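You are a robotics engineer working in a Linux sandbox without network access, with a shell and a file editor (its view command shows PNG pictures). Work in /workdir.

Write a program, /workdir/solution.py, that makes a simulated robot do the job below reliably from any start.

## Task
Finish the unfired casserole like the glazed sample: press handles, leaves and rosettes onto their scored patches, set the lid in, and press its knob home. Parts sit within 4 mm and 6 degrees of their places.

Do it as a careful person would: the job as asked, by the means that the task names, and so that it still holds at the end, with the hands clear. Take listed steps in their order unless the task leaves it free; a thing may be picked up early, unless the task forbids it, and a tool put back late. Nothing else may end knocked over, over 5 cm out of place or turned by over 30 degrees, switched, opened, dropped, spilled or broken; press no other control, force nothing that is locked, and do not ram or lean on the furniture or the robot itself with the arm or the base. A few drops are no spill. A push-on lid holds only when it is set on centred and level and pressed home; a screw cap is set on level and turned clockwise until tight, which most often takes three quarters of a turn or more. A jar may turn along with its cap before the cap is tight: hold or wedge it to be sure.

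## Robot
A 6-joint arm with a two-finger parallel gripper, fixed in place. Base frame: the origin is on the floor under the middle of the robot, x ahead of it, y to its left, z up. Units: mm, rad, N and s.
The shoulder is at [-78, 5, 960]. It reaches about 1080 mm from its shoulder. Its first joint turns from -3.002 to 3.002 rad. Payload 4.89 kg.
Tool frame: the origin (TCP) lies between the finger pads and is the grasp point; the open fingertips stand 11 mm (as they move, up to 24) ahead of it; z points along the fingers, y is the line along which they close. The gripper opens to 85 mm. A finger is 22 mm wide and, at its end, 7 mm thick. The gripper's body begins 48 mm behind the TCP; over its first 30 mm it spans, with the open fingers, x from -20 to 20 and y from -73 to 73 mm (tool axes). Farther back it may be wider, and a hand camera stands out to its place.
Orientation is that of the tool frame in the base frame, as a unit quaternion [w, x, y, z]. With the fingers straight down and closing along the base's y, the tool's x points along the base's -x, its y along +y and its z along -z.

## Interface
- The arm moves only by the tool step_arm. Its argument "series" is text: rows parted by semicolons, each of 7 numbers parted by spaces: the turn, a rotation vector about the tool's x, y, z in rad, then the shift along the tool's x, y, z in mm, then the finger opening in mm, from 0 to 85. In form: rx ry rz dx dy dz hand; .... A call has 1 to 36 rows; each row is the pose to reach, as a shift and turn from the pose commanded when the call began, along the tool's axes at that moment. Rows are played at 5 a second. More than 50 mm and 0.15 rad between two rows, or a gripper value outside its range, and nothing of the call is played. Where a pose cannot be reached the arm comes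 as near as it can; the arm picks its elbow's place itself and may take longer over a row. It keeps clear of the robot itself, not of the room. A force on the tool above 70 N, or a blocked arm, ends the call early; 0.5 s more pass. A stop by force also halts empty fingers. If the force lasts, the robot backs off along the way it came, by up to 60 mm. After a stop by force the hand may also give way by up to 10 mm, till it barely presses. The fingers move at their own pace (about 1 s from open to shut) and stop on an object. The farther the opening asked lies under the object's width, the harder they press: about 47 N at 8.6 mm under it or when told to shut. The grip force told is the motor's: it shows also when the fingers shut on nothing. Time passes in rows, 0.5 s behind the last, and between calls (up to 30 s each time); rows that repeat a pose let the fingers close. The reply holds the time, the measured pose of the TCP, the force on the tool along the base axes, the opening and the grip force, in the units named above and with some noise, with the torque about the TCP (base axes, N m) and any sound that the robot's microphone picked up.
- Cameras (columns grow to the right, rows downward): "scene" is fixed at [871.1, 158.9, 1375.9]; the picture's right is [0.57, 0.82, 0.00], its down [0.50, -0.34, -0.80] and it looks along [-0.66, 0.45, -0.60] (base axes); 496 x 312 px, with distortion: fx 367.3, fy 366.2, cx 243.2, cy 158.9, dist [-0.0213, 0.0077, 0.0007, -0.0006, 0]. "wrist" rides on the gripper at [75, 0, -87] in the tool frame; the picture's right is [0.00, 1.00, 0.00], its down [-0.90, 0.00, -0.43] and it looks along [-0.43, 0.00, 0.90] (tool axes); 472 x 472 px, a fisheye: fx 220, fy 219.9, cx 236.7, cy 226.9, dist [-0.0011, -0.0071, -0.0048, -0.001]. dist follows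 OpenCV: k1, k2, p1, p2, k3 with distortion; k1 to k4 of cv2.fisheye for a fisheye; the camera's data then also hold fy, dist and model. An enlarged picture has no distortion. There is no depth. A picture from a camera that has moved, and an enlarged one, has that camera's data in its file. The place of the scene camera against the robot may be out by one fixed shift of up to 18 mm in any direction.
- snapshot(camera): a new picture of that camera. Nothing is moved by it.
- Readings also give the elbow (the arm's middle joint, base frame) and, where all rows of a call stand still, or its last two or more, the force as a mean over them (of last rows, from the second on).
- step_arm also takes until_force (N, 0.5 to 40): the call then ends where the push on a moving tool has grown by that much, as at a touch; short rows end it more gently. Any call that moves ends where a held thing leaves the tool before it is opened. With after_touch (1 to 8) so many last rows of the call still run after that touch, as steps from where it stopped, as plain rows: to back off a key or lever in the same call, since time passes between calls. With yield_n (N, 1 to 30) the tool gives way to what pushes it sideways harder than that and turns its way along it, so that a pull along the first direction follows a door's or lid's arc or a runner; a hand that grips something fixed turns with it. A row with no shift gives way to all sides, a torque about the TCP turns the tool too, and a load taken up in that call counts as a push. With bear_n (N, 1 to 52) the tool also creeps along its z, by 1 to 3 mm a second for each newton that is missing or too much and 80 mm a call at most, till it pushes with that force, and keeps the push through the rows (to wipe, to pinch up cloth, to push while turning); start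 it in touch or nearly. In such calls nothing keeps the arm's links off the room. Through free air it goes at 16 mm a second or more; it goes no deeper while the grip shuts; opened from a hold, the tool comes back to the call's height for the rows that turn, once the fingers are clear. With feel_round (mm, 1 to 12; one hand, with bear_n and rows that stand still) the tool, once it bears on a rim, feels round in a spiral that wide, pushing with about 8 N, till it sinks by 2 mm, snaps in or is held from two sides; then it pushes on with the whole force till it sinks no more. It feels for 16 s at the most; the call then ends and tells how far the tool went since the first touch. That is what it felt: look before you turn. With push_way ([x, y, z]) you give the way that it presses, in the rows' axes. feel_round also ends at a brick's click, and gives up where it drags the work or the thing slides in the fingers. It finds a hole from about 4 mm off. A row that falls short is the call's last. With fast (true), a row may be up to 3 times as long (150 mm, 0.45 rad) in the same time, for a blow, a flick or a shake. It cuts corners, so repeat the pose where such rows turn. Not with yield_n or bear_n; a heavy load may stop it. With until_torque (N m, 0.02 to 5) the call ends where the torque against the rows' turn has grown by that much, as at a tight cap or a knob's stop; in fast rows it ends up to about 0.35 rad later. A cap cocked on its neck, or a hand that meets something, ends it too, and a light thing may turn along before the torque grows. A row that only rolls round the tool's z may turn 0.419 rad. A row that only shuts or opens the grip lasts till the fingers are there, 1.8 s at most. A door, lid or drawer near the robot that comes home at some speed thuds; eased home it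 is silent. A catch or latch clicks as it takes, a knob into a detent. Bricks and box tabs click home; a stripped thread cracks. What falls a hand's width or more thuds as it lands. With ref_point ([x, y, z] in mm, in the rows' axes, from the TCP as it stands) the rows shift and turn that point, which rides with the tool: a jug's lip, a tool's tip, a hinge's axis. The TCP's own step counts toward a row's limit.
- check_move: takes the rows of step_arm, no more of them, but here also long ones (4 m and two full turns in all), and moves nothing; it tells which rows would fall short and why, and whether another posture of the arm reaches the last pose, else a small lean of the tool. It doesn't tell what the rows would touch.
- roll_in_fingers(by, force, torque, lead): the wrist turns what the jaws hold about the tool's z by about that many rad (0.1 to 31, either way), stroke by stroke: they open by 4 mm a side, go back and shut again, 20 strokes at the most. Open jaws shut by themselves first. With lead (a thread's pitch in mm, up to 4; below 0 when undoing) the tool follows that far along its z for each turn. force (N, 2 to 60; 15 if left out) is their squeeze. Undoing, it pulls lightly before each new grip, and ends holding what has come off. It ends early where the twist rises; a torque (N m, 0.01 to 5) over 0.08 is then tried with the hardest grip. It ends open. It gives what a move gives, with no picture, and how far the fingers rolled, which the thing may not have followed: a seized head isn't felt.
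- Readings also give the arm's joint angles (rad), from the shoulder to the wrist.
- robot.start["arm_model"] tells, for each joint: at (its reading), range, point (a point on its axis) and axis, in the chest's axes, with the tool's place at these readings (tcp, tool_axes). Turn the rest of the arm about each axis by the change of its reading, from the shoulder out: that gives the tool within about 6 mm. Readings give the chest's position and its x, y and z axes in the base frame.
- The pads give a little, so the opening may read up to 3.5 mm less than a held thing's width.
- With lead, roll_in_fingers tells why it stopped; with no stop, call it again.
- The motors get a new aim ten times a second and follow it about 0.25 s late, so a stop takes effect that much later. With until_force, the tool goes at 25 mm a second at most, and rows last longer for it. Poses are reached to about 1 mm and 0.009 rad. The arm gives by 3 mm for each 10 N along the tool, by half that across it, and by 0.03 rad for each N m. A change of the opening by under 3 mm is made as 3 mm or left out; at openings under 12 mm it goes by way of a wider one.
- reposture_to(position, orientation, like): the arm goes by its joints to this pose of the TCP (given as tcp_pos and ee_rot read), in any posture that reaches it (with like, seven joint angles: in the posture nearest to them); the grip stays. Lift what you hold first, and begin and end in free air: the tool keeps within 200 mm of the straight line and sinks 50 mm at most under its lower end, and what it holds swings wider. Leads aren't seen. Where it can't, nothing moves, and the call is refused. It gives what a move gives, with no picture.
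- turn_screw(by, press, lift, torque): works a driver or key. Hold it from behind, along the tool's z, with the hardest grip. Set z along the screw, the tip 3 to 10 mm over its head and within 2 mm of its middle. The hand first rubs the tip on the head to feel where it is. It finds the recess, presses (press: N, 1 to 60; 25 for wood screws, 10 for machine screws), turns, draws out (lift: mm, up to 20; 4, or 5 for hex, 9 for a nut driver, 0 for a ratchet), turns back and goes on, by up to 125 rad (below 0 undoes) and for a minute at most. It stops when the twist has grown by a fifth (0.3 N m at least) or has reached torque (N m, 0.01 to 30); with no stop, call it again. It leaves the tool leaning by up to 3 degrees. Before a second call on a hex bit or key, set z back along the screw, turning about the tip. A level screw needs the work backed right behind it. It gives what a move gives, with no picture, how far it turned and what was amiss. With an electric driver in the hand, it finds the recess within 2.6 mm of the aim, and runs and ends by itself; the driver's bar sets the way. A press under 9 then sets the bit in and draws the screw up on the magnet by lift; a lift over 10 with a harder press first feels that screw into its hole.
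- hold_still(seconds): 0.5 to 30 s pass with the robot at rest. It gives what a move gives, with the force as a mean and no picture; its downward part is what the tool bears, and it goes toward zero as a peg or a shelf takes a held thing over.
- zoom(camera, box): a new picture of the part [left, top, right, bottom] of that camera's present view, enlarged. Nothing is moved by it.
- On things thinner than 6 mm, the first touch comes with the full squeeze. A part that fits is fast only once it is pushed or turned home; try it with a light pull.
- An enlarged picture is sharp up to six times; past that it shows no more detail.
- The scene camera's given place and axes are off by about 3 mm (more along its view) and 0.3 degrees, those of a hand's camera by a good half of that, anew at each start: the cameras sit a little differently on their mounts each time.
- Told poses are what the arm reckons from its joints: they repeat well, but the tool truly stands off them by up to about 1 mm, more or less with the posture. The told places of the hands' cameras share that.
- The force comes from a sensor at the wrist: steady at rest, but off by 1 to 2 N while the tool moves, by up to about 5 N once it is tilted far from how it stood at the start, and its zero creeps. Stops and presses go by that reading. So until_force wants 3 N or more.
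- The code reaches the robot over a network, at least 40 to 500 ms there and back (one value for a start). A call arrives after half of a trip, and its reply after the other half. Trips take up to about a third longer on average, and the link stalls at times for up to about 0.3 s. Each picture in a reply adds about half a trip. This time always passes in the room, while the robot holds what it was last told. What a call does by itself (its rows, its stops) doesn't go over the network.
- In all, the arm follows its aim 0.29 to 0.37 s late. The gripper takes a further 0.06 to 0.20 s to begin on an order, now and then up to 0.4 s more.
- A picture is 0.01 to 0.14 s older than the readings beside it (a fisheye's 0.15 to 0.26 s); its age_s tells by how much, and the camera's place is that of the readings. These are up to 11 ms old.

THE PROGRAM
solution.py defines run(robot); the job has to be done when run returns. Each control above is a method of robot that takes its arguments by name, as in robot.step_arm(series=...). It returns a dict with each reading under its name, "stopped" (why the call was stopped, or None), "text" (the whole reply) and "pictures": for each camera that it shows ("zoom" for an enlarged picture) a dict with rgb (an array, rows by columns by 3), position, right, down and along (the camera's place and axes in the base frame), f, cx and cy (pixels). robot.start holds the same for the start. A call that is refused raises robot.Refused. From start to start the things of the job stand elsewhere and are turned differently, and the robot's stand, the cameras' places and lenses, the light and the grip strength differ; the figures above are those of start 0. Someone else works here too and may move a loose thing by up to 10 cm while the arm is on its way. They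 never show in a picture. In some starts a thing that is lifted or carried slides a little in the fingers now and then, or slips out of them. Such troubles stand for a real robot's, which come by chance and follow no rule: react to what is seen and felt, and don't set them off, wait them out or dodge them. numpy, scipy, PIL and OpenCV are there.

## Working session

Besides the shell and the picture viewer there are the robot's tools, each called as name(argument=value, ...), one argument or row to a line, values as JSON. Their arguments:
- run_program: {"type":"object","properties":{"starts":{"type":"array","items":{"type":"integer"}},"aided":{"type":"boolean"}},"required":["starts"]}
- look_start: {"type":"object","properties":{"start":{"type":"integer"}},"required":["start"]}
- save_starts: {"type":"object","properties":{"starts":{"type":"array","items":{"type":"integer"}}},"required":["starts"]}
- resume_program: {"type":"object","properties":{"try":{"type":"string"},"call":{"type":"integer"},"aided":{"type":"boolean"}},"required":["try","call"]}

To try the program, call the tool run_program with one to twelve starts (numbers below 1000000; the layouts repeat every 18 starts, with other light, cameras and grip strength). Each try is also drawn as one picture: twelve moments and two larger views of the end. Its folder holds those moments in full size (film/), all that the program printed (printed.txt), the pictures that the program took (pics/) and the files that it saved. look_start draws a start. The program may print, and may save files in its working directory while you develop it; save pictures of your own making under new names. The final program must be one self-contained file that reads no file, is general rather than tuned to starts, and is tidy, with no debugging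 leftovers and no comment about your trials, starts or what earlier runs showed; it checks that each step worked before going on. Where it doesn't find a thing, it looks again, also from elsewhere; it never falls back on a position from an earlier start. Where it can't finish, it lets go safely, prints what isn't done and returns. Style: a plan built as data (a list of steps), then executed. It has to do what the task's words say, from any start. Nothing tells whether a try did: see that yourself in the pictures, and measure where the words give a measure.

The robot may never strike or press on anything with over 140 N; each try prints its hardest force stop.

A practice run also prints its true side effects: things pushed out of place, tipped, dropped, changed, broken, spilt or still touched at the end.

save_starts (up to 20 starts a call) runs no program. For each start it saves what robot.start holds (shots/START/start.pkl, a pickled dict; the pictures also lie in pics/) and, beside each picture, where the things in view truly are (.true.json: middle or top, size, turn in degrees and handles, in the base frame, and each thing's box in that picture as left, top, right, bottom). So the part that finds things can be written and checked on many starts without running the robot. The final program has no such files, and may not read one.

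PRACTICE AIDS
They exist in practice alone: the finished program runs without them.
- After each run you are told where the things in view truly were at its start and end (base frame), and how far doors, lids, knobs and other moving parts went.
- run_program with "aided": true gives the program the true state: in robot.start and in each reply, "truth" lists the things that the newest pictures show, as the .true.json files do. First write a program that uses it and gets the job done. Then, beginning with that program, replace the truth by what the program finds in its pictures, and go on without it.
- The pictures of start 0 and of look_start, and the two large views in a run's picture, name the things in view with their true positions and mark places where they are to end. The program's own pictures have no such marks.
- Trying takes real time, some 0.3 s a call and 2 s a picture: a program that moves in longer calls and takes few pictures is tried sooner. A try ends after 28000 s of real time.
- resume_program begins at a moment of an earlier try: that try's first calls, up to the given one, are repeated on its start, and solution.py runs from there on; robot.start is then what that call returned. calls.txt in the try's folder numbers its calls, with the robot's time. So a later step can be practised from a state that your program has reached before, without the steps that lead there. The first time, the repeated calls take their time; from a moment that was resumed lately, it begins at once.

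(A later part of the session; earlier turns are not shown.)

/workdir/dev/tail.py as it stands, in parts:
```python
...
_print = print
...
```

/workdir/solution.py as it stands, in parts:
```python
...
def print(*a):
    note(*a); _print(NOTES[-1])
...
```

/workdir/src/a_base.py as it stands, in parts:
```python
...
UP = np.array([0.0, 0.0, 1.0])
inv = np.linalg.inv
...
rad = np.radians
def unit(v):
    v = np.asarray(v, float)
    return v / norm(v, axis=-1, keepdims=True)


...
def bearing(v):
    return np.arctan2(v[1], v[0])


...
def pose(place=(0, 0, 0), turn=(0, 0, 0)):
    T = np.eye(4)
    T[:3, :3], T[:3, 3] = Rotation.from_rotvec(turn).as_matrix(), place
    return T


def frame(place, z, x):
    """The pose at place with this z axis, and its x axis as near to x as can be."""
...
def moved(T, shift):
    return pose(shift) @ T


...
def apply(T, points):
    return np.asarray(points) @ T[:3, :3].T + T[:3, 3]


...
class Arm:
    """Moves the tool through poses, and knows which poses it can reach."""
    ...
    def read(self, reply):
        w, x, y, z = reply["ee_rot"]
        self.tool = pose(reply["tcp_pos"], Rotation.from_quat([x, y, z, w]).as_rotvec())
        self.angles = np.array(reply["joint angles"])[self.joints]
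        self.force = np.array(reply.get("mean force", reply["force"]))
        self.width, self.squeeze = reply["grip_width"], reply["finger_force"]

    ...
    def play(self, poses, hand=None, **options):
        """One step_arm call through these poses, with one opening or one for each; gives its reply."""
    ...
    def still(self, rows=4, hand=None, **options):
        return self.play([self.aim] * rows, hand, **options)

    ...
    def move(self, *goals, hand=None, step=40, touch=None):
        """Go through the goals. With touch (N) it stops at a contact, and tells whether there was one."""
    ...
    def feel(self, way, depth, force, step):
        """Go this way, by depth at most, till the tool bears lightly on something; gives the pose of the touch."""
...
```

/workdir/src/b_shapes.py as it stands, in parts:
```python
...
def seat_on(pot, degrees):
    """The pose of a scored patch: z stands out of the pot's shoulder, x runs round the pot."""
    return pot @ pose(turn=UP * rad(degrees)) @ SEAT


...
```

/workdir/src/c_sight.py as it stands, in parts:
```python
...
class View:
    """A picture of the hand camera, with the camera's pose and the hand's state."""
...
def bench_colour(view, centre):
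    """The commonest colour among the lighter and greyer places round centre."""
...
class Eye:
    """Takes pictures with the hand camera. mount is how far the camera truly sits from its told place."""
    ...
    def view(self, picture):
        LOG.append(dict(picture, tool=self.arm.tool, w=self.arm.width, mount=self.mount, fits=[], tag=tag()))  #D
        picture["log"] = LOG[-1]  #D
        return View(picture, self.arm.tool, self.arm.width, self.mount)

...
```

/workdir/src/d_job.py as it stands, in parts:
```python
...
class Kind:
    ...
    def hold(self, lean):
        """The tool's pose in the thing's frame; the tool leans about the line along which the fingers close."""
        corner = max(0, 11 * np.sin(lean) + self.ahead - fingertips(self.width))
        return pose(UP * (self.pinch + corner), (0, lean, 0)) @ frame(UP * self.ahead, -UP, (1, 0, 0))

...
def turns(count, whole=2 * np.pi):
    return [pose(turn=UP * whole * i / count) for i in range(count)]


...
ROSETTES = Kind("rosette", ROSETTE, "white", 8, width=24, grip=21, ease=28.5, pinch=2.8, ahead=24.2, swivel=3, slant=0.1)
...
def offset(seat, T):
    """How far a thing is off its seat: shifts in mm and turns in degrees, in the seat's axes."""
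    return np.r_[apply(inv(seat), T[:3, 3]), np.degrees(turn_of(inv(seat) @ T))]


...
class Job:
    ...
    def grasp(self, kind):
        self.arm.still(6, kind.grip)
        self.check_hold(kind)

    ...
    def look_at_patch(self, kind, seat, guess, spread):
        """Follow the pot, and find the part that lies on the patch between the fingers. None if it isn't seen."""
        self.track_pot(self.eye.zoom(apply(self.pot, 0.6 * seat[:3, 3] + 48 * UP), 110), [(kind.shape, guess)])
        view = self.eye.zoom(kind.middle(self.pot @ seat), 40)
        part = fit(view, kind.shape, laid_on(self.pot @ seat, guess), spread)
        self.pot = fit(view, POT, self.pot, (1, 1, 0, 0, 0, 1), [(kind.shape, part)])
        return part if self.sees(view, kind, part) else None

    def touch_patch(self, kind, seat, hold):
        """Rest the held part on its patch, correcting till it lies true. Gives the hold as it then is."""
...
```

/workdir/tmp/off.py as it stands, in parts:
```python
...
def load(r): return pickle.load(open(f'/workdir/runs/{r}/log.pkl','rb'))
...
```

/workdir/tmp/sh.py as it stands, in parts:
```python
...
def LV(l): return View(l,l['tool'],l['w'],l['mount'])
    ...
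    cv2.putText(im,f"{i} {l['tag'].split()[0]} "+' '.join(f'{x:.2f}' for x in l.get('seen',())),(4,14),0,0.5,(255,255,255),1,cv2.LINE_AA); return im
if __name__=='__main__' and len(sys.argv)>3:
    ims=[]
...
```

View /workdir/tmp/m.png

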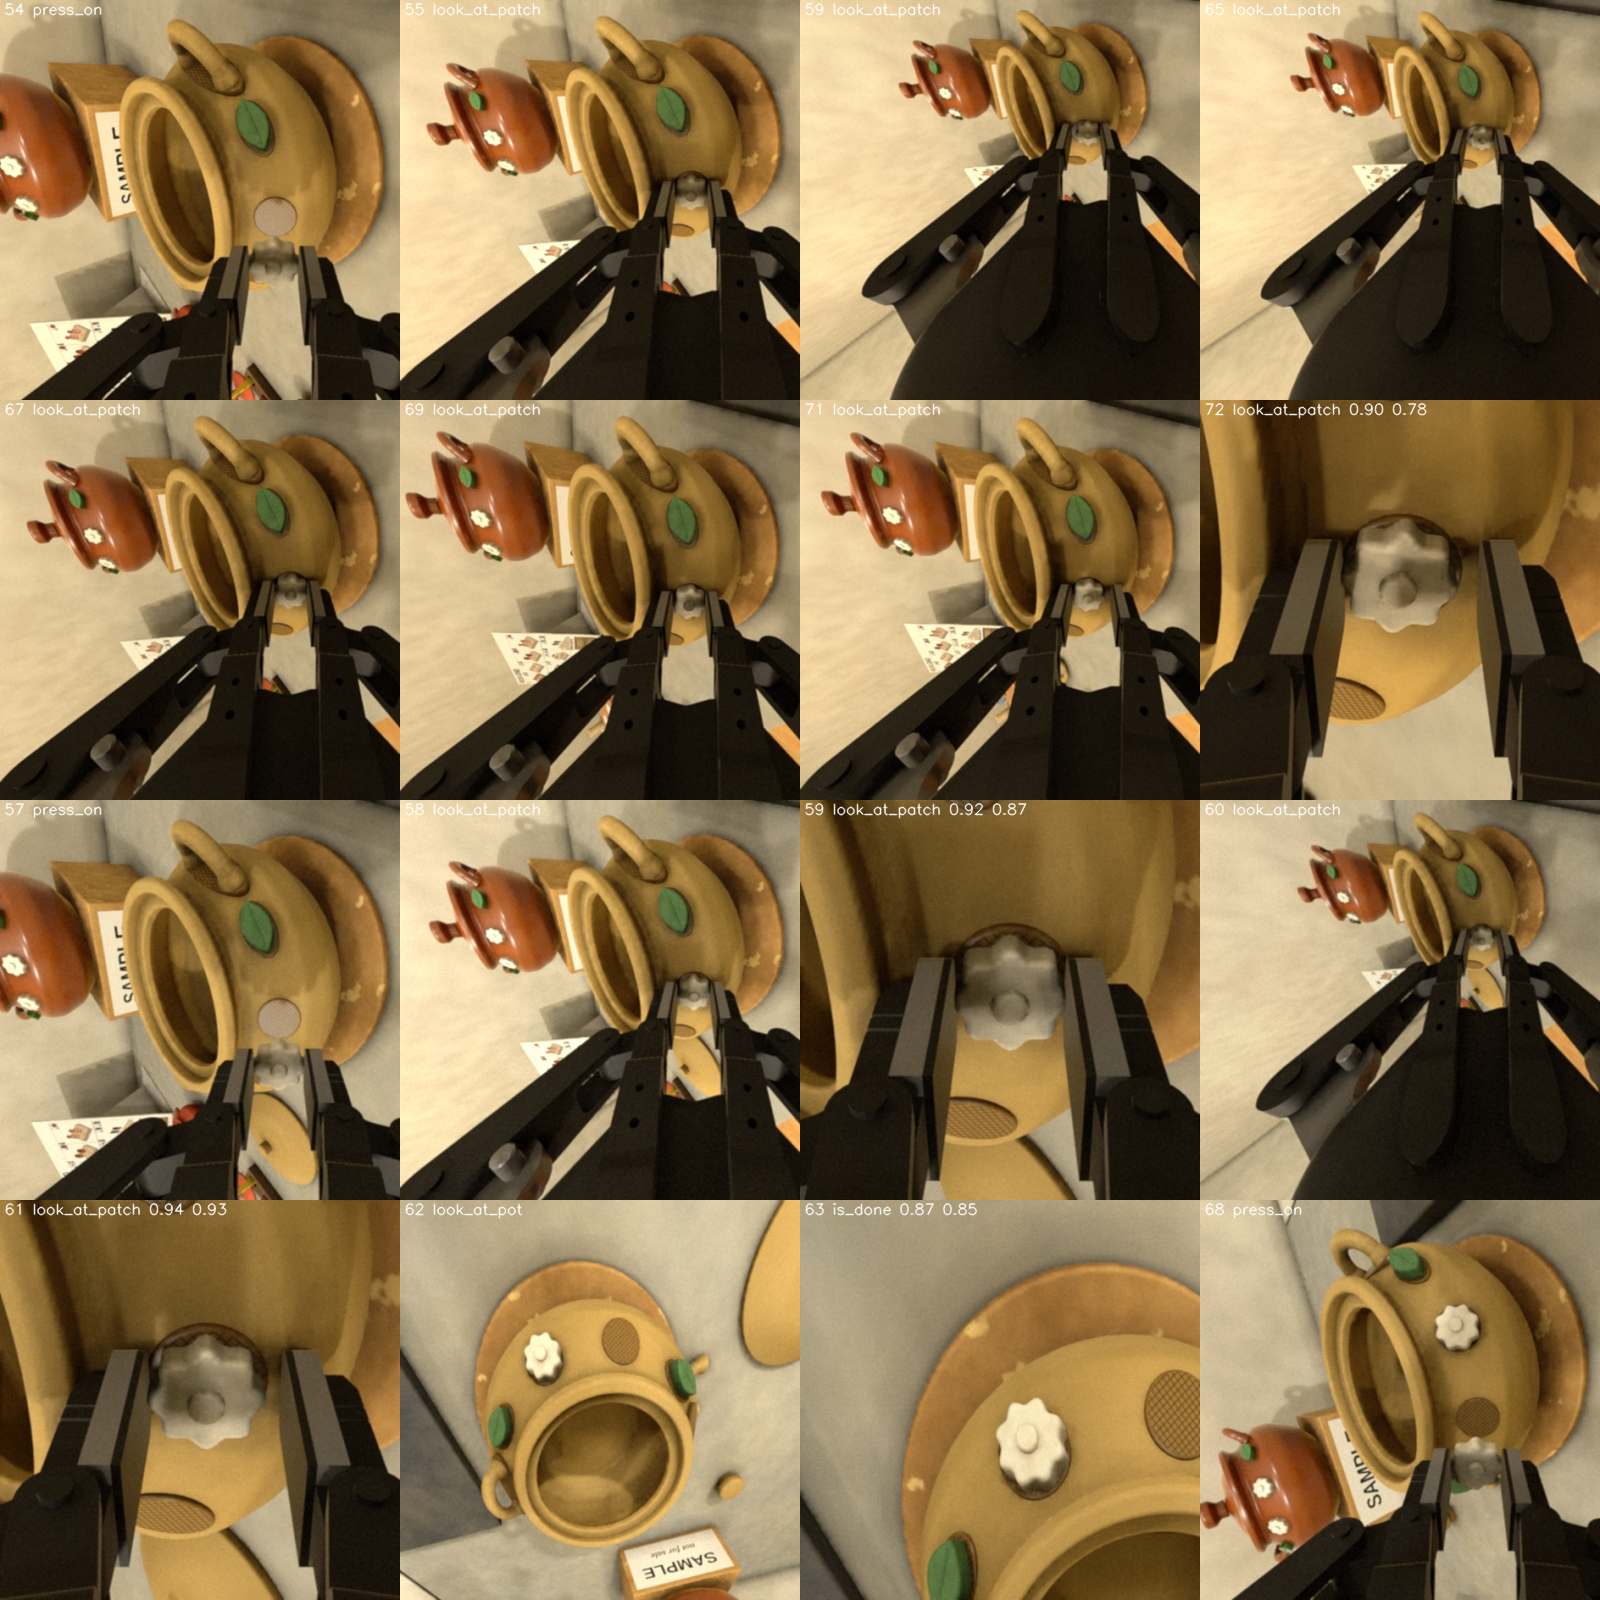

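```bash
cd /workdir && cat > dev/xlib.py <<'EOF'
def tr(robot,cam='scene'):
    t=robot.snapshot(camera=cam)['truth']
    return ' | '.join(f"{x['name'][-6:]} {x['centre']}" for x in t if x['name'] in('loop handle','unfired casserole') or (x['name']=='clay rosette' and x['centre'][2]>800))
def heard(o): return ' '.join(l for l in o['text'].split('\n') if 'heard' in l)
EOF
cat > dev/y1.py <<'EOF'
def run(robot):
    a=Arm(robot); a.hand=21; n=-a.tool[:3,2]; down=unit(n*n[2]-UP); touch=moved(a.aim,1.5*n)
    print(tr(robot)); P=moved(touch,4*unit(.1*down-n))
    o=a.play([P]*6,[21]*2+[28.5]*4); print(a.force,heard(o),tr(robot))
    a.still(4); print(tr(robot))
EOF
cat src/a_base.py dev/xlib.py dev/y1.py > solution.py
```

```text
(no output)
```

resume_program(
  try="047_start6",
  call=170,
  aided=true,
)

```text
start 6: the program ran to its end; ended at 344 s after 5 calls; force stops 0; side effects: cas rosette0 is still touched; cas pot is still touched; picture: runs/048_start6/film.png
truly, at the start (base frame, mm): loop handle middle [346.0, 592.0, 780.0], turned 49.0 degrees; loop handle middle [407.0, 540.0, 780.0], turned 49.0 degrees; clay leaf middle [294.0, 531.0, 769.0], turned -41.0 degrees; clay leaf middle [355.0, 479.0, 769.0], turned -41.0 degrees; clay rosette middle [242.0, 471.0, 769.0], turned -41.0 degrees; clay rosette middle [303.0, 418.0, 769.0], turned -41.0 degrees; knobless lid middle [75.0, 887.0, 757.0], turned 58.0 degrees; clay knob middle [-133.0, 759.0, 754.0], turned -142.0 degrees; unfired casserole middle [173.0, 675.0, 803.0], turned -45.0 degrees; slate slab middle [325.0, 505.0, 752.0], turned -41.0 degrees
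truly, at the end (base frame, mm): loop handle middle [249.0, 587.0, 750.0], turned 21.0 degrees; loop handle middle [105.0, 748.0, 844.0], turned 45.0 degrees; clay leaf middle [190.0, 591.0, 836.0], turned -171.0 degrees; clay leaf middle [86.0, 693.0, 836.0], turned -98.0 degrees; clay rosette middle [134.0, 596.0, 833.0], turned 60.0 degrees; clay rosette middle [303.0, 418.0, 769.0], turned -41.0 degrees; knobless lid middle [75.0, 887.0, 757.0], turned 58.0 degrees; clay knob middle [-133.0, 759.0, 754.0], turned -142.0 degrees; unfired casserole middle [175.0, 680.0, 803.0], turned -44.0 degrees; slate slab middle [325.0, 505.0, 752.0], turned -41.0 degrees; pink witness cone middle [-154.0, 864.0, 774.0], turned -45.0 degrees; yellow witness cone middle [-129.0, 890.0, 774.0], turned -45.0 degrees; white witness cone middle [-179.0, 839.0, 774.0], turned -45.0 degrees; dark cone rack middle [-156.0, 863.0, 748.0], turned 45.0 degrees; red tape gun middle [491.0, 342.0, 769.0], turned 55.0 degrees; sample plinth middle [315.0, 986.0, 795.0], turned -45.0 degrees
truly, parts that move: brown carton left top flap turns from 90 (shut) to 0 (open) degrees: 0 at the start, 0 to 0 on the way, 0 at the end; brown carton left wall turns from 90 (shut) to 0 (open) degrees: 2 at the start, 2 to 2 on the way, 2 at the end; brown carton left bottom flap turns from 90 (shut) to 0 (open) degrees: 0 at the start, 0 to 0 on the way, 0 at the end
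handle [244.0, 610.0, 844.0] | handle [104.0, 746.0, 844.0] | osette [134.0, 597.0, 836.0] | serole [174.0, 678.0, 803.0]
[-2.52 -4.43  1.48]  handle [249.0, 587.0, 750.0] | handle [105.0, 748.0, 844.0] | osette [134.0, 596.0, 833.0] | serole [175.0, 680.0, 803.0]
handle [249.0, 587.0, 750.0] | handle [105.0, 748.0, 844.0] | osette [134.0, 596.0, 833.0] | serole [175.0, 680.0, 803.0]
```

```bash
cd /workdir && cat > dev/y1.py <<'EOF'
def run(robot):
    a=Arm(robot); a.hand=21; n=-a.tool[:3,2]; down=unit(n*n[2]-UP); touch=moved(a.aim,1.5*n); B=np.array([np.cross(down,n),down,n])
    P=moved(touch,4*unit(.1*down-n))
    def say(tag,o): print(tag,(B@a.force).round(1),(B@(a.tool-touch)[:3,3]).round(1),a.width,heard(o),tr(robot))
    say('rest',a.still(3))
    say('push',a.play([P]*4))
    say('wait',a.still(6))
    say('open',a.still(4,28.5))
    say('wait',a.still(6))
EOF
cat src/a_base.py dev/xlib.py dev/y1.py > solution.py
```

```text
(no output)
```

resume_program(
  try="047_start6",
  call=170,
  aided=true,
)

```text
start 6: the program ran to its end; ended at 350 s after 10 calls; force stops 0; side effects: cas rosette0 is still touched; cas pot is still touched; picture: runs/049_start6/film.png
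truly, at the start (base frame, mm): loop handle middle [346.0, 592.0, 780.0], turned 49.0 degrees; loop handle middle [407.0, 540.0, 780.0], turned 49.0 degrees; clay leaf middle [294.0, 531.0, 769.0], turned -41.0 degrees; clay leaf middle [355.0, 479.0, 769.0], turned -41.0 degrees; clay rosette middle [242.0, 471.0, 769.0], turned -41.0 degrees; clay rosette middle [303.0, 418.0, 769.0], turned -41.0 degrees; knobless lid middle [75.0, 887.0, 757.0], turned 58.0 degrees; clay knob middle [-133.0, 759.0, 754.0], turned -142.0 degrees; unfired casserole middle [173.0, 675.0, 803.0], turned -45.0 degrees; slate slab middle [325.0, 505.0, 752.0], turned -41.0 degrees
truly, at the end (base frame, mm): loop handle middle [244.0, 610.0, 844.0], turned 45.0 degrees; loop handle middle [-47.0, 833.0, 747.0], turned 90.0 degrees; clay leaf middle [189.0, 589.0, 836.0], turned -171.0 degrees; clay leaf middle [85.0, 691.0, 836.0], turned -98.0 degrees; clay rosette middle [134.0, 596.0, 834.0], turned 63.0 degrees; clay rosette middle [303.0, 418.0, 769.0], turned -41.0 degrees; knobless lid middle [75.0, 887.0, 757.0], turned 58.0 degrees; clay knob middle [-133.0, 759.0, 754.0], turned -142.0 degrees; unfired casserole middle [174.0, 678.0, 803.0], turned -45.0 degrees; slate slab middle [325.0, 505.0, 752.0], turned -41.0 degrees; pink witness cone middle [-154.0, 864.0, 774.0], turned -45.0 degrees; yellow witness cone middle [-129.0, 890.0, 774.0], turned -45.0 degrees; white witness cone middle [-179.0, 839.0, 774.0], turned -45.0 degrees; dark cone rack middle [-156.0, 863.0, 748.0], turned 45.0 degrees; red tape gun middle [491.0, 342.0, 769.0], turned 55.0 degrees; glazed sample middle [315.0, 986.0, 929.0], turned -45.0 degrees
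rest [0.2 1.1 6.1] [ 0.   0.2 -1.5] 23.6  handle [244.0, 610.0, 844.0] | handle [104.0, 746.0, 844.0] | osette [134.0, 597.0, 836.0] | serole [174.0, 678.0, 803.0]
push [ 0.2  0.4 11.5] [ 0.  -0.1 -1.9] 23.6  handle [244.0, 610.0, 844.0] | handle [-29.0, 832.0, 751.0] | osette [135.0, 598.0, 836.0] | serole [174.0, 678.0, 803.0]
wait [ 0.3  0.2 11.3] [ 0.  -0.1 -1.9] 23.6  handle [244.0, 610.0, 844.0] | handle [-47.0, 833.0, 747.0] | osette [134.0, 598.0, 836.0] | serole [174.0, 678.0, 803.0]
open [-0.2  2.2  1.4] [ 0.   0.5 -1.8] 28.8  handle [244.0, 610.0, 844.0] | handle [-47.0, 833.0, 747.0] | osette [134.0, 596.0, 834.0] | serole [174.0, 678.0, 803.0]
wait [-0.1  2.5  1.1] [ 0.   0.5 -1.7] 28.8  handle [244.0, 610.0, 844.0] | handle [-47.0, 833.0, 747.0] | osette [134.0, 596.0, 834.0] | serole [174.0, 678.0, 803.0]
```

```bash
cd /workdir && cat > dev/y1.py <<'EOF'
def short(robot):
    t=robot.snapshot(camera='scene')['truth']
    return ''.join('H' for x in t if x['name']=='loop handle' and x['centre'][2]>800)
def run(robot):
    a=Arm(robot); a.hand=21; n=-a.tool[:3,2]; down=unit(n*n[2]-UP); touch=moved(a.aim,1.5*n); B=np.array([np.cross(down,n),down,n])
    def say(tag,o): print(tag,(B@a.force).round(1),(B@(a.tool-touch)[:3,3]).round(1),a.width,a.squeeze,heard(o),short(robot))
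    for D in (2,2.5,3,3.5,4,4.5,5,6):
        say(D,a.play([moved(touch,D*unit(.1*down-n))]*6))
    say('open',a.still(4,28.5)); print(tr(robot))
EOF
cat src/a_base.py dev/xlib.py dev/y1.py > solution.py
```

```text
(no output)
```

resume_program(
  try="047_start6",
  call=170,
  aided=true,
)

```text
start 6: the program ran to its end; ended at 360 s after 19 calls; force stops 0; side effects: cas rosette0 is still touched; cas pot is still touched; picture: runs/050_start6/film.png
truly, at the start (base frame, mm): loop handle middle [346.0, 592.0, 780.0], turned 49.0 degrees; loop handle middle [407.0, 540.0, 780.0], turned 49.0 degrees; clay leaf middle [294.0, 531.0, 769.0], turned -41.0 degrees; clay leaf middle [355.0, 479.0, 769.0], turned -41.0 degrees; clay rosette middle [242.0, 471.0, 769.0], turned -41.0 degrees; clay rosette middle [303.0, 418.0, 769.0], turned -41.0 degrees; knobless lid middle [75.0, 887.0, 757.0], turned 58.0 degrees; clay knob middle [-133.0, 759.0, 754.0], turned -142.0 degrees; unfired casserole middle [173.0, 675.0, 803.0], turned -45.0 degrees; slate slab middle [325.0, 505.0, 752.0], turned -41.0 degrees
truly, at the end (base frame, mm): loop handle middle [245.0, 611.0, 844.0], turned 45.0 degrees; loop handle middle [-6.0, 762.0, 747.0], turned -168.0 degrees; clay leaf middle [190.0, 590.0, 836.0], turned -171.0 degrees; clay leaf middle [85.0, 692.0, 836.0], turned -98.0 degrees; clay rosette middle [134.0, 597.0, 834.0], turned 62.0 degrees; clay rosette middle [303.0, 418.0, 769.0], turned -41.0 degrees; knobless lid middle [75.0, 887.0, 757.0], turned 58.0 degrees; clay knob middle [-133.0, 759.0, 754.0], turned -142.0 degrees; unfired casserole middle [174.0, 679.0, 803.0], turned -44.0 degrees; slate slab middle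 [325.0, 505.0, 752.0], turned -41.0 degrees; pink witness cone middle [-154.0, 864.0, 774.0], turned -45.0 degrees; yellow witness cone middle [-129.0, 890.0, 774.0], turned -45.0 degrees; white witness cone middle [-179.0, 839.0, 774.0], turned -45.0 degrees; dark cone rack middle [-156.0, 863.0, 748.0], turned 45.0 degrees; red tape gun middle [491.0, 342.0, 769.0], turned 55.0 degrees; glazed sample middle [315.0, 986.0, 929.0], turned -45.0 degrees
2 [0.2 0.5 8.2] [ 0.   0.1 -1.7] 23.6 17.0  HH
2.5 [0.3 1.  9. ] [ 0.1  0.3 -1.4] 23.6 16.7  HH
3 [0.3 1.5 9.4] [ 0.2 -0.1 -2.3] 23.6 16.9  HH
3.5 [0.3 1.2 8.8] [ 0.2 -0.  -2.4] 23.6 16.6  HH
4 [ 0.1  0.7 11.7] [ 0.2 -0.3 -2.8] 23.6 16.9  HH
4.5 [ 0.2  0.2 11. ] [ 0.3 -0.6 -2.9] 23.6 17.1  HH
5 [ 0.2  0.1 10.8] [ 0.2 -0.5 -2.9] 23.6 16.9  HH
6 [ 0.  -0.5 13.7] [ 0.3 -0.6 -3.2] 23.6 16.9 heard: thud H
open [0.2 2.4 1.1] [ 0.4 -0.2 -3.2] 28.8 0.0  H
handle [245.0, 611.0, 844.0] | handle [-6.0, 762.0, 747.0] | osette [134.0, 597.0, 834.0] | serole [174.0, 679.0, 803.0]
```

```bash
cd /workdir && python - <<'EOF'
import pickle,glob,numpy as np,collections
R=[]
for f in sorted(glob.glob('runs/*/res.pkl')):
    r=pickle.load(open(f,'rb')); 
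    for x in r: x['run']=f.split('/')[1]
    R+=r
print(len(R),collections.Counter((x['run'][:3],x['kind']) for x in R))
print(R[0].keys())
for kind in ('clay leaf','clay rosette','loop handle'):
    X=[x for x in R if x['kind']==kind]
    for key in ('D','ratio','mode'):
        g=collections.defaultdict(list)
        for x in X: g[x.get(key)].append(x['slid']<1.5)
        print(kind,key,{k:f"{sum(v)}/{len(v)}" for k,v in sorted(g.items(),key=str)})
    g=collections.defaultdict(list)
    for x in X:
        if x.get('mode','plain')=='plain': g[int(round(x['F'][2]))].append(x['slid']<1.5)
    print('  F',{k:f"{sum(v)}/{len(v)}" for k,v in sorted(g.items())})
EOF
for k in handle leaf rosette; do echo $k; cat runs/04[67]_*/printed.txt runs/047*/notes.txt | awk -v k=$k '/^[a-z]+ at/{on=($1==k)} on&&/eased/{n++; if($4>0.8)g++} END{print g"/"n}'; done
```

```text
897 Counter({('041', 'loop handle'): 115, ('044', 'loop handle'): 103, ('042', 'loop handle'): 97, ('041', 'clay leaf'): 90, ('041', 'clay rosette'): 90, ('043', 'loop handle'): 82, ('042', 'clay leaf'): 80, ('042', 'clay rosette'): 80, ('043', 'clay leaf'): 80, ('043', 'clay rosette'): 80})
dict_keys(['ratio', 'D', 'dwell', 'mode', 'rx', 'ry', 'kind', 'angle', 'k', 'hit', 'd0', 'd1', 'F', 'tq', 'ff', 'w', 'slid', 'sg', 'grip', 'lean', 'run'])
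clay leaf D {1.5: '29/48', 2.5: '49/74', 4: '54/82', 5.5: '10/22', 6: '14/24'}
clay leaf ratio {0: '35/51', 0.15: '25/48', 0.2: '20/30', 0.4: '33/53', 0.5: '14/21', 0.8: '29/47'}
clay leaf mode {'advance': '4/9', 'plain': '62/115', 'quick': '77/99', 'two': '9/17', 'unload': '4/10'}
  F {1: '1/3', 2: '1/2', 3: '4/6', 4: '6/16', 5: '6/12', 6: '8/15', 7: '4/12', 8: '10/16', 9: '7/14', 10: '6/7', 11: '6/7', 12: '1/1', 13: '1/3', 14: '1/1'}
clay rosette D {1.5: '42/56', 2.5: '58/78', 4: '60/71', 5.5: '19/30', 6: '12/15'}
clay rosette ratio {0: '43/54', 0.15: '45/60', 0.2: '26/26', 0.4: '26/36', 0.5: '20/26', 0.8: '31/48'}
clay rosette mode {'advance': '16/24', 'plain': '75/94', 'quick': '79/101', 'two': '14/17', 'unload': '7/14'}
  F {1: '0/1', 2: '3/4', 3: '4/5', 4: '8/10', 5: '10/14', 6: '10/14', 7: '12/14', 8: '5/5', 9: '6/8', 10: '7/8', 11: '1/2', 12: '6/6', 13: '3/3'}
loop handle D {1.5: '24/51', 2.5: '80/138', 4: '79/135', 5.5: '9/34', 6: '11/39'}
loop handle ratio {0: '21/44', 0.1: '24/32', 0.15: '23/72', 0.2: '16/30', 0.4: '50/97', 0.5: '21/29', 0.8: '48/93'}
loop handle mode {'advance': '8/25', 'plain': '94/189', 'quick': '91/151', 'two': '8/21', 'unload': '2/11'}
  F {-1: '0/1', 0: '0/14', 1: '1/16', 2: '3/11', 3: '18/30', 4: '22/32', 5: '16/27', 6: '12/14', 7: '11/21', 8: '5/7', 9: '2/4', 10: '2/7', 12: '0/1', 13: '0/2', 14: '1/1', 16: '1/1'}
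handle
30/30
leaf
30/30
rosette
30/64
```

```bash
cd /workdir && python - <<'EOF'
import pickle,glob,numpy as np,collections
for f in sorted(glob.glob('runs/04[123]*/res.pkl')):
    r=pickle.load(open(f,'rb')); g=collections.defaultdict(str)
    for x in r: g[x['kind'][5:8]+str(int(x['angle']))]+='#' if x['slid']<1.5 else '.'
    print(f[5:16],*[f"{k}:{v}" for k,v in g.items() if k[0]!='h'])
EOF
for f in runs/047*/notes.txt; do echo -n "${f:5:11} "; awk '/^[a-z]+ at/{on=($1=="rosette"); if(on)printf " |"} on&&/eased/{printf " %s",$4} END{print ""}' $f | cut -c1-150; done; sed -n 1,60p dev/trial.py | tail -32 | cut -c1-220
```

```text
041_start0/ lea54:...#...###...#.####..##.###.## ros-18:#...##.##.###..####.##.#######
041_start14
041_start3/ lea54:#.##.#.###.#..#.##..#.##..#.## ros-18:###.#.#.#..#####.#.##.#.#.#.##
041_start8/ lea54:#.###......##.#....#.#.##.##.# ros-18:#.###.##.#####..##..#.##.#####
042_start0/ lea54:##.#####.##.##..#.## ros-18:###.###..#.##.######
042_start10 lea54:###.######..##...#.. ros-18:###.##########.##.##
042_start12 lea54:#.#...#.##.########. ros-18:##.#.#.###..##..####
042_start3/
042_start8/ lea54:#..##.....#..###.### ros-18:####.#.#.##...######
043_start0/ lea54:#.####.#.########.## ros-18:##.##########.#####.
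043_start10 lea54:...##.#.####.#.#.### ros-18:######.##.####.#####
043_start12 lea54:#####.####..######## ros-18:######.#######.###.#
043_start8/ lea54:#####.#.#.#######..# ros-18:####################
047_start10  | 5.0 | 4.0
047_start11  | 3.5 | 3.4
047_start12  | 4.1 | 3.4
047_start13  | 4.3 | 3.7
047_start14  | 4.1 | 4.4
047_start3/  | 4.2 | | 0.16 0.13 | 0.37 0.15 -0.5 -0.8 | 0.29 0.38 -0.1 0.15 -0.4 -0.5 | -0.1 0.64 0.03 0.04 -0.1 | 0.43 0.35 0.23 -0.4 -0.2 | -0.4 | 0.44 -0.4 0.
047_start4/  | 0.17 4.9 | 3.6
047_start5/  | 4.2 | 4.2
047_start6/  | -0.3 -0.1 5.1 | 4.4 | 3.9
047_start7/  | 3.4 | 4.6
047_start8/  | 3.7 | 4.0
047_start9/  | 3.8 | -0.2 -0.5 0.13 5.1
        last=T; T=dict(DEF,**T)
        s=Seat(a,c,az,h); R=frame(-s.n,s.tg*np.sign(s.tg@a.R[:,0])) if not T['side'] else frame(-s.n,s.ds); R=rotmat(np.radians(T['rx']*s.tg+T['ry']*s.ds+T['rz']*s.n))@R
        a.go(s.at(3,T['ds'],T['tg']),R,hold=1); a.zero(); t0=np.array(a.o['wrist_torque'])
        a.go(s.at(-4,T['ds'],T['tg']),step=0.5,until_force=2); p0=a.cp.copy()
        m=T['mode']; op=w+T['op']
        if m=='bear':
            a.stay(T['dwell'],bear_n=T['D'])
        else: a.go(p0+(-s.n+T['ratio']*s.ds)*T['D'],hold=T['dwell'])
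        ff=a.o['finger_force']; F=s.B@a.F(); tq=s.B@(np.array(a.o['wrist_torque'])-t0)
        if T['noise']: print('sd',np.array([s.B@a.stay(1)['force'] for k in range(7)]).std(0).round(2),end=' ')
        c,b0=state(a,name,c); p=a.cp.copy()
        if m in('plain','bear'): a.stay(5,hand=op)
        elif m=='advance': a.play([(p-s.n*0.7*k,R,a.hand if k<2 else op) for k in range(1,5)]+[(p-s.n*2.8,R,op)]*2)
        elif m=='up': a.play([(p-s.ds*T['op']/2,R,op)]*8); a.go(a.p+s.ds*T['op']/2,hold=3)
        elif m=='down': a.play([(p+s.ds*T['op']/2,R,op)]*5)
        elif m=='two': a.stay(5,hand=w+0.5); a.stay(5,hand=op)
        c,b1=state(a,name,c)
        def loc(b):
            s2=Seat(a,c,az,0); return np.round(s2.B@(np.array(b['centre'])-s2.Q),0).astype(int).tolist()+[b['tilt']]
        if b1 is None: print('gone',F.round(1)); return
        l0,l1=loc(b0),loc(b1)
        print(ff,'STUCK' if l1[1]-l0[1]<1.5 and abs(l1[3]-46)<3 else 'slid ',*F.round(1),'|',*l0,'>',*l1)
        s=Seat(a,c,az,h); a.go(s.at(0,0.5,0),frame(-s.n,R[:,0])); a.stay(4,hand=T['grip'])
        if a.w<w-4: print('lost'); return
def pick(a,name,P,h,w,g,base=765):
    P=np.array(P,float)
    for k in range(3):
        a.go([*a.p[:2],max(a.p[2],900)]); a.go([*P[:2],900],frame(-UP,a.R[:,0]),hand=w+14); a.snap()
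        t=min((t for t in a.truth if t['name']==name and t['centre'][2]<800),key=lambda t:np.linalg.norm(t['centre']-P)); P=np.array([*t['centre'][:2],base+h]); R=frame(-UP,E(t['yaw']+180))
        a.go(P+30*UP,R); a.go(P,step=15); a.stay(6,hand=g); print('grip',a.o['finger_force'],a.w)
        if a.o['finger_force']>8: a.go(P+20*UP); return True
        a.stay(3,hand=w+14)
```

```bash
cd /workdir && cat >> dev/xlib.py <<'EOF'
def short(robot):
    t=robot.snapshot(camera='scene')['truth']
    return ''.join('H' for x in t if x['name']=='loop handle' and x['centre'][2]>800)+str([x['centre'][:2] for x in t if x['name']=='unfired casserole'])
SEAT = frame((87.3, 0, 93.3), (np.sin(rad(46)), 0, np.cos(rad(46))), (0, 1, 0))
def tpot(robot):
    t=[x for x in robot.snapshot(camera='scene')['truth'] if x['name']=='unfired casserole'][0]
    return pose((*t['centre'][:2],740),UP*rad(t['yaw']+270))
EOF
cat > dev/y1.py <<'EOF'
def run(robot):
    a=Arm(robot); S=tpot(robot)@pose(turn=UP*rad(18))@SEAT; n=S[:3,2]; down=unit(n*n[2]-UP); B=np.array([np.cross(down,n),down,n])
    G=frame(UP*24.3,-UP,(1,0,0)); a.move(S@pose(UP*60)@G,hand=0); a.move(S@pose(UP*8)@G); touch=a.feel(-n,18,2,.5)
    for D in (2,4,6,8,10,12,16,20):
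        o=a.play([moved(touch,D*unit(.1*down-n))]*4); print(D,(B@a.force).round(1),heard(o),short(robot))
    a.move(moved(a.aim,n*60))
EOF
cat src/a_base.py dev/xlib.py dev/y1.py > solution.py
```

```text
(no output)
```

resume_program(
  try="047_start6",
  call=60,
  aided=true,
)

```text
start 6: the program ran to its end; ended at 175 s after 24 calls; force stops 0; side effects: none; picture: runs/051_start6/film.png
truly, at the start (base frame, mm): loop handle middle [346.0, 592.0, 780.0], turned 49.0 degrees; loop handle middle [407.0, 540.0, 780.0], turned 49.0 degrees; clay leaf middle [294.0, 531.0, 769.0], turned -41.0 degrees; clay leaf middle [355.0, 479.0, 769.0], turned -41.0 degrees; clay rosette middle [242.0, 471.0, 769.0], turned -41.0 degrees; clay rosette middle [303.0, 418.0, 769.0], turned -41.0 degrees; knobless lid middle [75.0, 887.0, 757.0], turned 58.0 degrees; clay knob middle [-133.0, 759.0, 754.0], turned -142.0 degrees; unfired casserole middle [173.0, 675.0, 803.0], turned -45.0 degrees; slate slab middle [325.0, 505.0, 752.0], turned -41.0 degrees
truly, at the end (base frame, mm): loop handle middle [254.0, 629.0, 844.0], turned 45.0 degrees; loop handle middle [87.0, 788.0, 747.0], turned 49.0 degrees; clay leaf middle [294.0, 531.0, 769.0], turned -41.0 degrees; clay leaf middle [355.0, 479.0, 769.0], turned -41.0 degrees; clay rosette middle [242.0, 471.0, 769.0], turned -41.0 degrees; knobless lid middle [75.0, 887.0, 757.0], turned 58.0 degrees; clay knob middle [-133.0, 759.0, 754.0], turned -142.0 degrees; unfired casserole middle [184.0, 698.0, 803.0], turned -45.0 degrees; slate slab middle [325.0, 505.0, 752.0], turned -41.0 degrees; white witness cone middle [-179.0, 839.0, 774.0], turned -45.0 degrees; pink witness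 cone middle [-154.0, 864.0, 774.0], turned -45.0 degrees; yellow witness cone middle [-129.0, 890.0, 774.0], turned -45.0 degrees; dark cone rack middle [-156.0, 863.0, 748.0], turned 45.0 degrees; red tape gun middle [491.0, 342.0, 769.0], turned 55.0 degrees
truly, parts that move: brown carton left top flap turns from 90 (shut) to 0 (open) degrees: 0 at the start, 0 to 0 on the way, 0 at the end; brown carton left wall turns from 90 (shut) to 0 (open) degrees: 2 at the start, 2 to 2 on the way, 2 at the end
2 [0.4 0.3 4.4]  HH[[174.0, 677.0]]
4 [0.3 0.4 6.5]  HH[[175.0, 679.0]]
6 [-0.1  0.4  6.3]  HH[[176.0, 682.0]]
8 [0.3 0.4 6.4]  HH[[177.0, 684.0]]
10 [0.2 0.5 6.4]  HH[[178.0, 686.0]]
12 [0.2 0.5 6.4]  H[[179.0, 689.0]]
16 [ 0.3 -0.7  6.8]  H[[182.0, 694.0]]
20 [-0.1  0.9  3.7]  H[[184.0, 698.0]]
```

```bash
cd /workdir && head -2 runs/047_start6/notes.txt; cat >> dev/xlib.py <<'EOF'
def resume(robot,pot,mount,bench):
    j=Job.__new__(Job); j.robot=robot; j.arm=Arm(robot); j.eye=Eye.__new__(Eye); e=j.eye; e.robot=robot; e.arm=j.arm; e.mount=np.array(mount,float); e.first=None
    e.first=e.view(robot.snapshot(camera='wrist')['pictures']['wrist']); e.first=View(e.first.picture,e.first.tool,85,np.zeros(3))
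    j.pot=pose((*pot[:2],740),UP*rad(pot[2])); j.bench=np.array(bench); j.haunts={}; j.way=[]; return j
EOF
python - <<'EOF'
exec(open('/workdir/tmp/sh.py').read().split("if __name__")[0])
L=load('047_start6'); print(repr(bench_colour(LV(L[1]),np.array([173,675,740.])).round(3).tolist()),L[70]['fits'][-1][1][:2,3],np.degrees(bearing(L[70]['fits'][-1][1][:3,0])), L[70]['mount'].round(2).tolist())
EOF
```

```text
survey 0.88,0.31,0.64,0.45 #1 c2
pot 173.4,675.4 -135.2 mount -1.7,1.6,0.5 0.95,0.88,0.93 #5 c11
[5.165999889373779, 0.10000000149011612, 0.23899999260902405] [174.5 677.7] -134.64623880603318 [-1.73, 1.58, 0.5]
```

```bash
cd /workdir && cat > dev/y2.py <<'EOF'
def run(robot):
    j=resume(robot,(174.5,677.7,-135),(-1.73,1.58,.5),(5.166,.1,.239)); arm=j.arm; arm.hand=21; kind=ROSETTES; rng=np.random.default_rng(1); R=[]
    seat=min((seat_on(np.eye(4),18)@t for t in turns(2)),key=lambda s:-(j.pot@s)[:3,0]@arm.tool[:3,0])
    nominal=j.nominal=kind.hold(0); hold=inv(j.pot@seat)@arm.tool; lift=0
    try:
      for k in range(32):
        D,slant,ease=rng.choice([1.5,2.5,3.2]),rng.choice([0,.25]),rng.choice([27.2,27.2,28.5])
        P0=j.pot; hold,touch=j.touch_patch(kind,seat,hold); P1=j.pot; F1=arm.force
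        normal=(j.pot@seat)[:3,2]; downhill=unit(normal*normal[2]-UP); B=np.array([np.cross(downhill,normal),downhill,normal])
        arm.play([moved(touch,D*unit(slant*downhill-normal))]*6,[kind.grip]*2+[ease]*4); F=arm.force
        play=(arm.width-kind.width)/2; centred=arm.tool@inv(hold)
        part=j.look_at_patch(kind,seat,moved(centred,downhill*play/2),(2.5,2.5,0,0,0,6))
        slide=(apply(part,UP*kind.pinch)-apply(centred,UP*kind.pinch))@downhill; error=offset(j.pot@seat,part); inw=-unit(normal*(1,1,0))
        R.append(dict(D=D,slant=slant,ease=ease,lift=lift,gap=play-slide,play=play,s1=(P1-P0)[:3,3]@inw,s2=(j.pot-P1)[:3,3]@inw,F1=B@F1,F=B@F,H=short(robot).count('H'),err=error))
        lift=rng.choice([0,1.2]); hold=pose(UP*lift)@nominal; across=apply(inv(j.pot@seat)@centred,UP*kind.pinch)[1]
        arm.play([j.pot@seat@pose((error[0],across,0.3))@hold]*3); j.grasp(kind)
    except Exception as e: _print(repr(e))
    pickle.dump(R,open('res.pkl','wb')); open('notes.txt','w').write('\n'.join(NOTES))
EOF
cat src/a_base.py src/b_shapes.py src/c_sight.py src/d_job.py dev/tail.py dev/xlib.py dev/y2.py > solution.py
cat > tmp/r.py <<'EOF'
import pickle,sys,numpy as np
np.set_printoptions(precision=1,suppress=True,linewidth=200)
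for r in sys.argv[1:]:
    for x in pickle.load(open(f'runs/{r}/res.pkl','rb')): print(*[f"{k}={v:.1f}" if np.ndim(v)==0 else f"{k}={v[[0,1,5]] if len(v)==6 else v}" for k,v in x.items()])
EOF
```

```text
(no output)
```

resume_program(
  try="047_start6",
  call=170,
  aided=true,
)

```text
start 6: the program ran to its end; ended at 867 s after 392 calls; force stops 0; side effects: cas rosette0 is still touched; picture: runs/052_start6/film.png
truly, at the start (base frame, mm): loop handle middle [346.0, 592.0, 780.0], turned 49.0 degrees; loop handle middle [407.0, 540.0, 780.0], turned 49.0 degrees; clay leaf middle [294.0, 531.0, 769.0], turned -41.0 degrees; clay leaf middle [355.0, 479.0, 769.0], turned -41.0 degrees; clay rosette middle [242.0, 471.0, 769.0], turned -41.0 degrees; clay rosette middle [303.0, 418.0, 769.0], turned -41.0 degrees; knobless lid middle [75.0, 887.0, 757.0], turned 58.0 degrees; clay knob middle [-133.0, 759.0, 754.0], turned -142.0 degrees; unfired casserole middle [173.0, 675.0, 803.0], turned -45.0 degrees; slate slab middle [325.0, 505.0, 752.0], turned -41.0 degrees
truly, at the end (base frame, mm): loop handle middle [247.0, 621.0, 844.0], turned 44.0 degrees; loop handle middle [83.0, 765.0, 749.0], turned 66.0 degrees; clay leaf middle [191.0, 602.0, 836.0], turned -172.0 degrees; clay leaf middle [90.0, 707.0, 836.0], turned -100.0 degrees; clay rosette middle [136.0, 610.0, 835.0], turned 59.0 degrees; knobless lid middle [75.0, 887.0, 757.0], turned 58.0 degrees; clay knob middle [-133.0, 759.0, 754.0], turned -142.0 degrees; unfired casserole middle [179.0, 691.0, 803.0], turned -46.0 degrees; slate slab middle [325.0, 505.0, 752.0], turned -41.0 degrees; pink witness cone middle [-154.0, 864.0, 774.0], turned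 -45.0 degrees; yellow witness cone middle [-129.0, 890.0, 774.0], turned -45.0 degrees; white witness cone middle [-179.0, 839.0, 774.0], turned -45.0 degrees; dark cone rack middle [-156.0, 863.0, 748.0], turned 45.0 degrees; glazed sample middle [315.0, 986.0, 929.0], turned -45.0 degrees; sample plinth middle [315.0, 986.0, 795.0], turned -45.0 degrees; red tape gun middle [491.0, 342.0, 769.0], turned 55.0 degrees
```

```bash
cd /workdir && python tmp/r.py 052_start6 | sed 's/slant/sl/;s/play=[0-9.]* //' | cut -c1-130
```

```text
D=2.5 sl=0.2 ease=28.5 lift=0.0 gap=-0.4 s1=-0.4 s2=1.9 F1=[-0.   0.3  4.9] F=[-0.1  2.4  4.9] H=2.0 err=[ 0.6 -4.1 -1.1]
D=1.5 sl=0.0 ease=28.5 lift=1.2 gap=3.6 s1=-0.9 s2=1.5 F1=[-0.5  0.6  5.4] F=[-0.1  1.9  3.7] H=2.0 err=[-0.3  0.2 -0.3]
D=1.5 sl=0.0 ease=28.5 lift=1.2 gap=2.8 s1=-0.2 s2=0.1 F1=[0.  0.4 5.5] F=[0.1 1.7 4.3] H=2.0 err=[-0.2 -0.2 -0.4]
D=1.5 sl=0.2 ease=27.2 lift=0.0 gap=2.5 s1=0.1 s2=0.3 F1=[-0.3  0.7  5.5] F=[-0.1  1.1  2.4] H=2.0 err=[ 0.7 -0.2 -0.3]
D=2.5 sl=0.2 ease=27.2 lift=0.0 gap=2.4 s1=-0.1 s2=0.9 F1=[-0.   0.9  4.8] F=[-0.1  0.4  1.9] H=2.0 err=[-0.4 -0.7 -0.3]
D=3.2 sl=0.2 ease=28.5 lift=0.0 gap=4.8 s1=-1.1 s2=1.5 F1=[-0.1  0.5  5. ] F=[0.2 1.3 4.1] H=1.0 err=[-0.4  0.6 -0.5]
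D=3.2 sl=0.0 ease=27.2 lift=1.2 gap=2.1 s1=-0.4 s2=0.4 F1=[-0.1  0.8  5.2] F=[-0.2  1.6  3.8] H=1.0 err=[-0.1 -0.2 -0.1]
D=1.5 sl=0.0 ease=27.2 lift=1.2 gap=2.6 s1=-0.5 s2=1.5 F1=[-0.3  0.4  5. ] F=[-0.2  0.6  2.7] H=1.0 err=[-0.3 -0.5 -0. ]
D=3.2 sl=0.0 ease=27.2 lift=0.0 gap=2.6 s1=-1.0 s2=1.2 F1=[0.2 0.3 5.3] F=[0.  1.9 4.8] H=1.0 err=[-0.1  0.3 -0.3]
D=3.2 sl=0.0 ease=27.2 lift=0.0 gap=3.2 s1=-0.6 s2=1.9 F1=[-0.2  0.7  5.3] F=[0.  2.3 4. ] H=1.0 err=[-0.   0.1 -0.2]
D=1.5 sl=0.2 ease=27.2 lift=0.0 gap=2.7 s1=-0.2 s2=0.4 F1=[-0.1  0.5  5.6] F=[-0.1  1.   2. ] H=1.0 err=[-0.2 -0.5 -0.9]
D=2.5 sl=0.0 ease=27.2 lift=0.0 gap=2.3 s1=-0.4 s2=1.9 F1=[-0.2  0.4  5.1] F=[-0.4  0.8  2.4] H=1.0 err=[ 0.7 -0.  -0.7]
D=3.2 sl=0.2 ease=27.2 lift=1.2 gap=2.7 s1=-0.5 s2=1.4 F1=[-0.2  0.7  5.3] F=[-0.4 -0.6  2.5] H=1.0 err=[-0.3 -0.  -0.5]
D=1.5 sl=0.2 ease=28.5 lift=1.2 gap=3.5 s1=-0.2 s2=0.7 F1=[-0.2  0.3  5. ] F=[-0.1  0.9  2.3] H=1.0 err=[-0.2 -0.2 -1.1]
D=3.2 sl=0.0 ease=27.2 lift=0.0 gap=2.6 s1=-0.0 s2=1.1 F1=[-0.2  0.2  4.8] F=[0.1 1.8 4.1] H=1.0 err=[-0.1 -0.4 -1.5]
D=2.5 sl=0.2 ease=27.2 lift=1.2 gap=2.4 s1=-0.5 s2=1.1 F1=[-0.3  0.3  5.6] F=[-0.7  0.9  2.6] H=1.0 err=[-0.1  0.3 -1.6]
D=2.5 sl=0.2 ease=27.2 lift=0.0 gap=3.2 s1=-0.4 s2=1.6 F1=[-0.4  0.2  5.2] F=[-0.1  0.2  2.1] H=1.0 err=[ 0.1 -0.5 -1.5]
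D=2.5 sl=0.2 ease=28.5 lift=1.2 gap=4.1 s1=-0.7 s2=1.0 F1=[-0.3  0.2  5.6] F=[0.  1.7 4.2] H=1.0 err=[ 0.3  0.4 -1.5]
D=2.5 sl=0.0 ease=28.5 lift=1.2 gap=3.3 s1=-0.3 s2=0.4 F1=[-0.5  0.9  5.2] F=[-0.2  1.6  4.2] H=1.0 err=[ 0.1 -0.4 -1.1]
D=3.2 sl=0.0 ease=27.2 lift=1.2 gap=2.7 s1=-0.3 s2=0.5 F1=[-0.   0.8  5.1] F=[-0.5  1.6  4.2] H=1.0 err=[ 0.2  0.2 -1.6]
D=2.5 sl=0.2 ease=28.5 lift=0.0 gap=3.8 s1=-0.9 s2=0.8 F1=[-0.2  0.3  5.5] F=[-0.3  1.9  4.1] H=1.0 err=[-0.1  0.3 -1.6]
D=1.5 sl=0.2 ease=28.5 lift=1.2 gap=2.1 s1=-0.5 s2=-0.3 F1=[-0.5  0.7  5.4] F=[-0.4  1.3  3.7] H=1.0 err=[-0.4 -0.1 -1.2]
D=2.5 sl=0.2 ease=27.2 lift=0.0 gap=2.1 s1=-0.6 s2=0.6 F1=[-0.3  0.6  5.4] F=[-0.4  0.9  2.3] H=1.0 err=[ 0.3  0.  -1.1]
D=3.2 sl=0.2 ease=28.5 lift=1.2 gap=3.7 s1=0.1 s2=0.6 F1=[-0.7  0.8  4.8] F=[-0.6  0.2  1.8] H=1.0 err=[ 0.2 -0.6 -1.5]
D=1.5 sl=0.0 ease=27.2 lift=1.2 gap=2.1 s1=-0.5 s2=0.5 F1=[-1.1  1.   5.1] F=[-0.5  1.8  4. ] H=1.0 err=[ 0.3 -0.4 -1.2]
D=1.5 sl=0.2 ease=28.5 lift=1.2 gap=3.0 s1=-0.3 s2=0.5 F1=[-0.6  0.9  4.8] F=[-0.2  1.   2.1] H=1.0 err=[-0.  -0.4 -1.3]
D=3.2 sl=0.0 ease=27.2 lift=1.2 gap=2.1 s1=-0.2 s2=1.1 F1=[-0.4  0.7  5.1] F=[-0.1  1.3  3.2] H=1.0 err=[-0.1 -0.2 -1.4]
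D=2.5 sl=0.0 ease=27.2 lift=1.2 gap=2.9 s1=-0.5 s2=1.0 F1=[-0.7  0.6  5.3] F=[-0.5  0.9  2.2] H=1.0 err=[-0.2  0.  -1.5]
D=1.5 sl=0.2 ease=28.5 lift=0.0 gap=4.1 s1=-0.7 s2=0.4 F1=[-0.7  0.6  5.2] F=[-0.5  1.9  3.2] H=1.0 err=[-0.3 -0.  -1.1]
D=3.2 sl=0.2 ease=27.2 lift=1.2 gap=3.0 s1=-0.8 s2=-0.0 F1=[-0.4  0.8  4.8] F=[-0.4  0.9  3.7] H=1.0 err=[-0.3 -0.  -1.5]
D=2.5 sl=0.0 ease=28.5 lift=0.0 gap=3.4 s1=0.1 s2=1.2 F1=[-0.3  0.7  4.7] F=[-0.3  2.5  3.8] H=1.0 err=[-0.1 -0.5 -1.4]
D=3.2 sl=0.2 ease=27.2 lift=0.0 gap=3.9 s1=-0.5 s2=0.5 F1=[-0.8  0.5  5.1] F=[-0.4  1.9  3. ] H=1.0 err=[ 0.4  0.2 -1.6]
```

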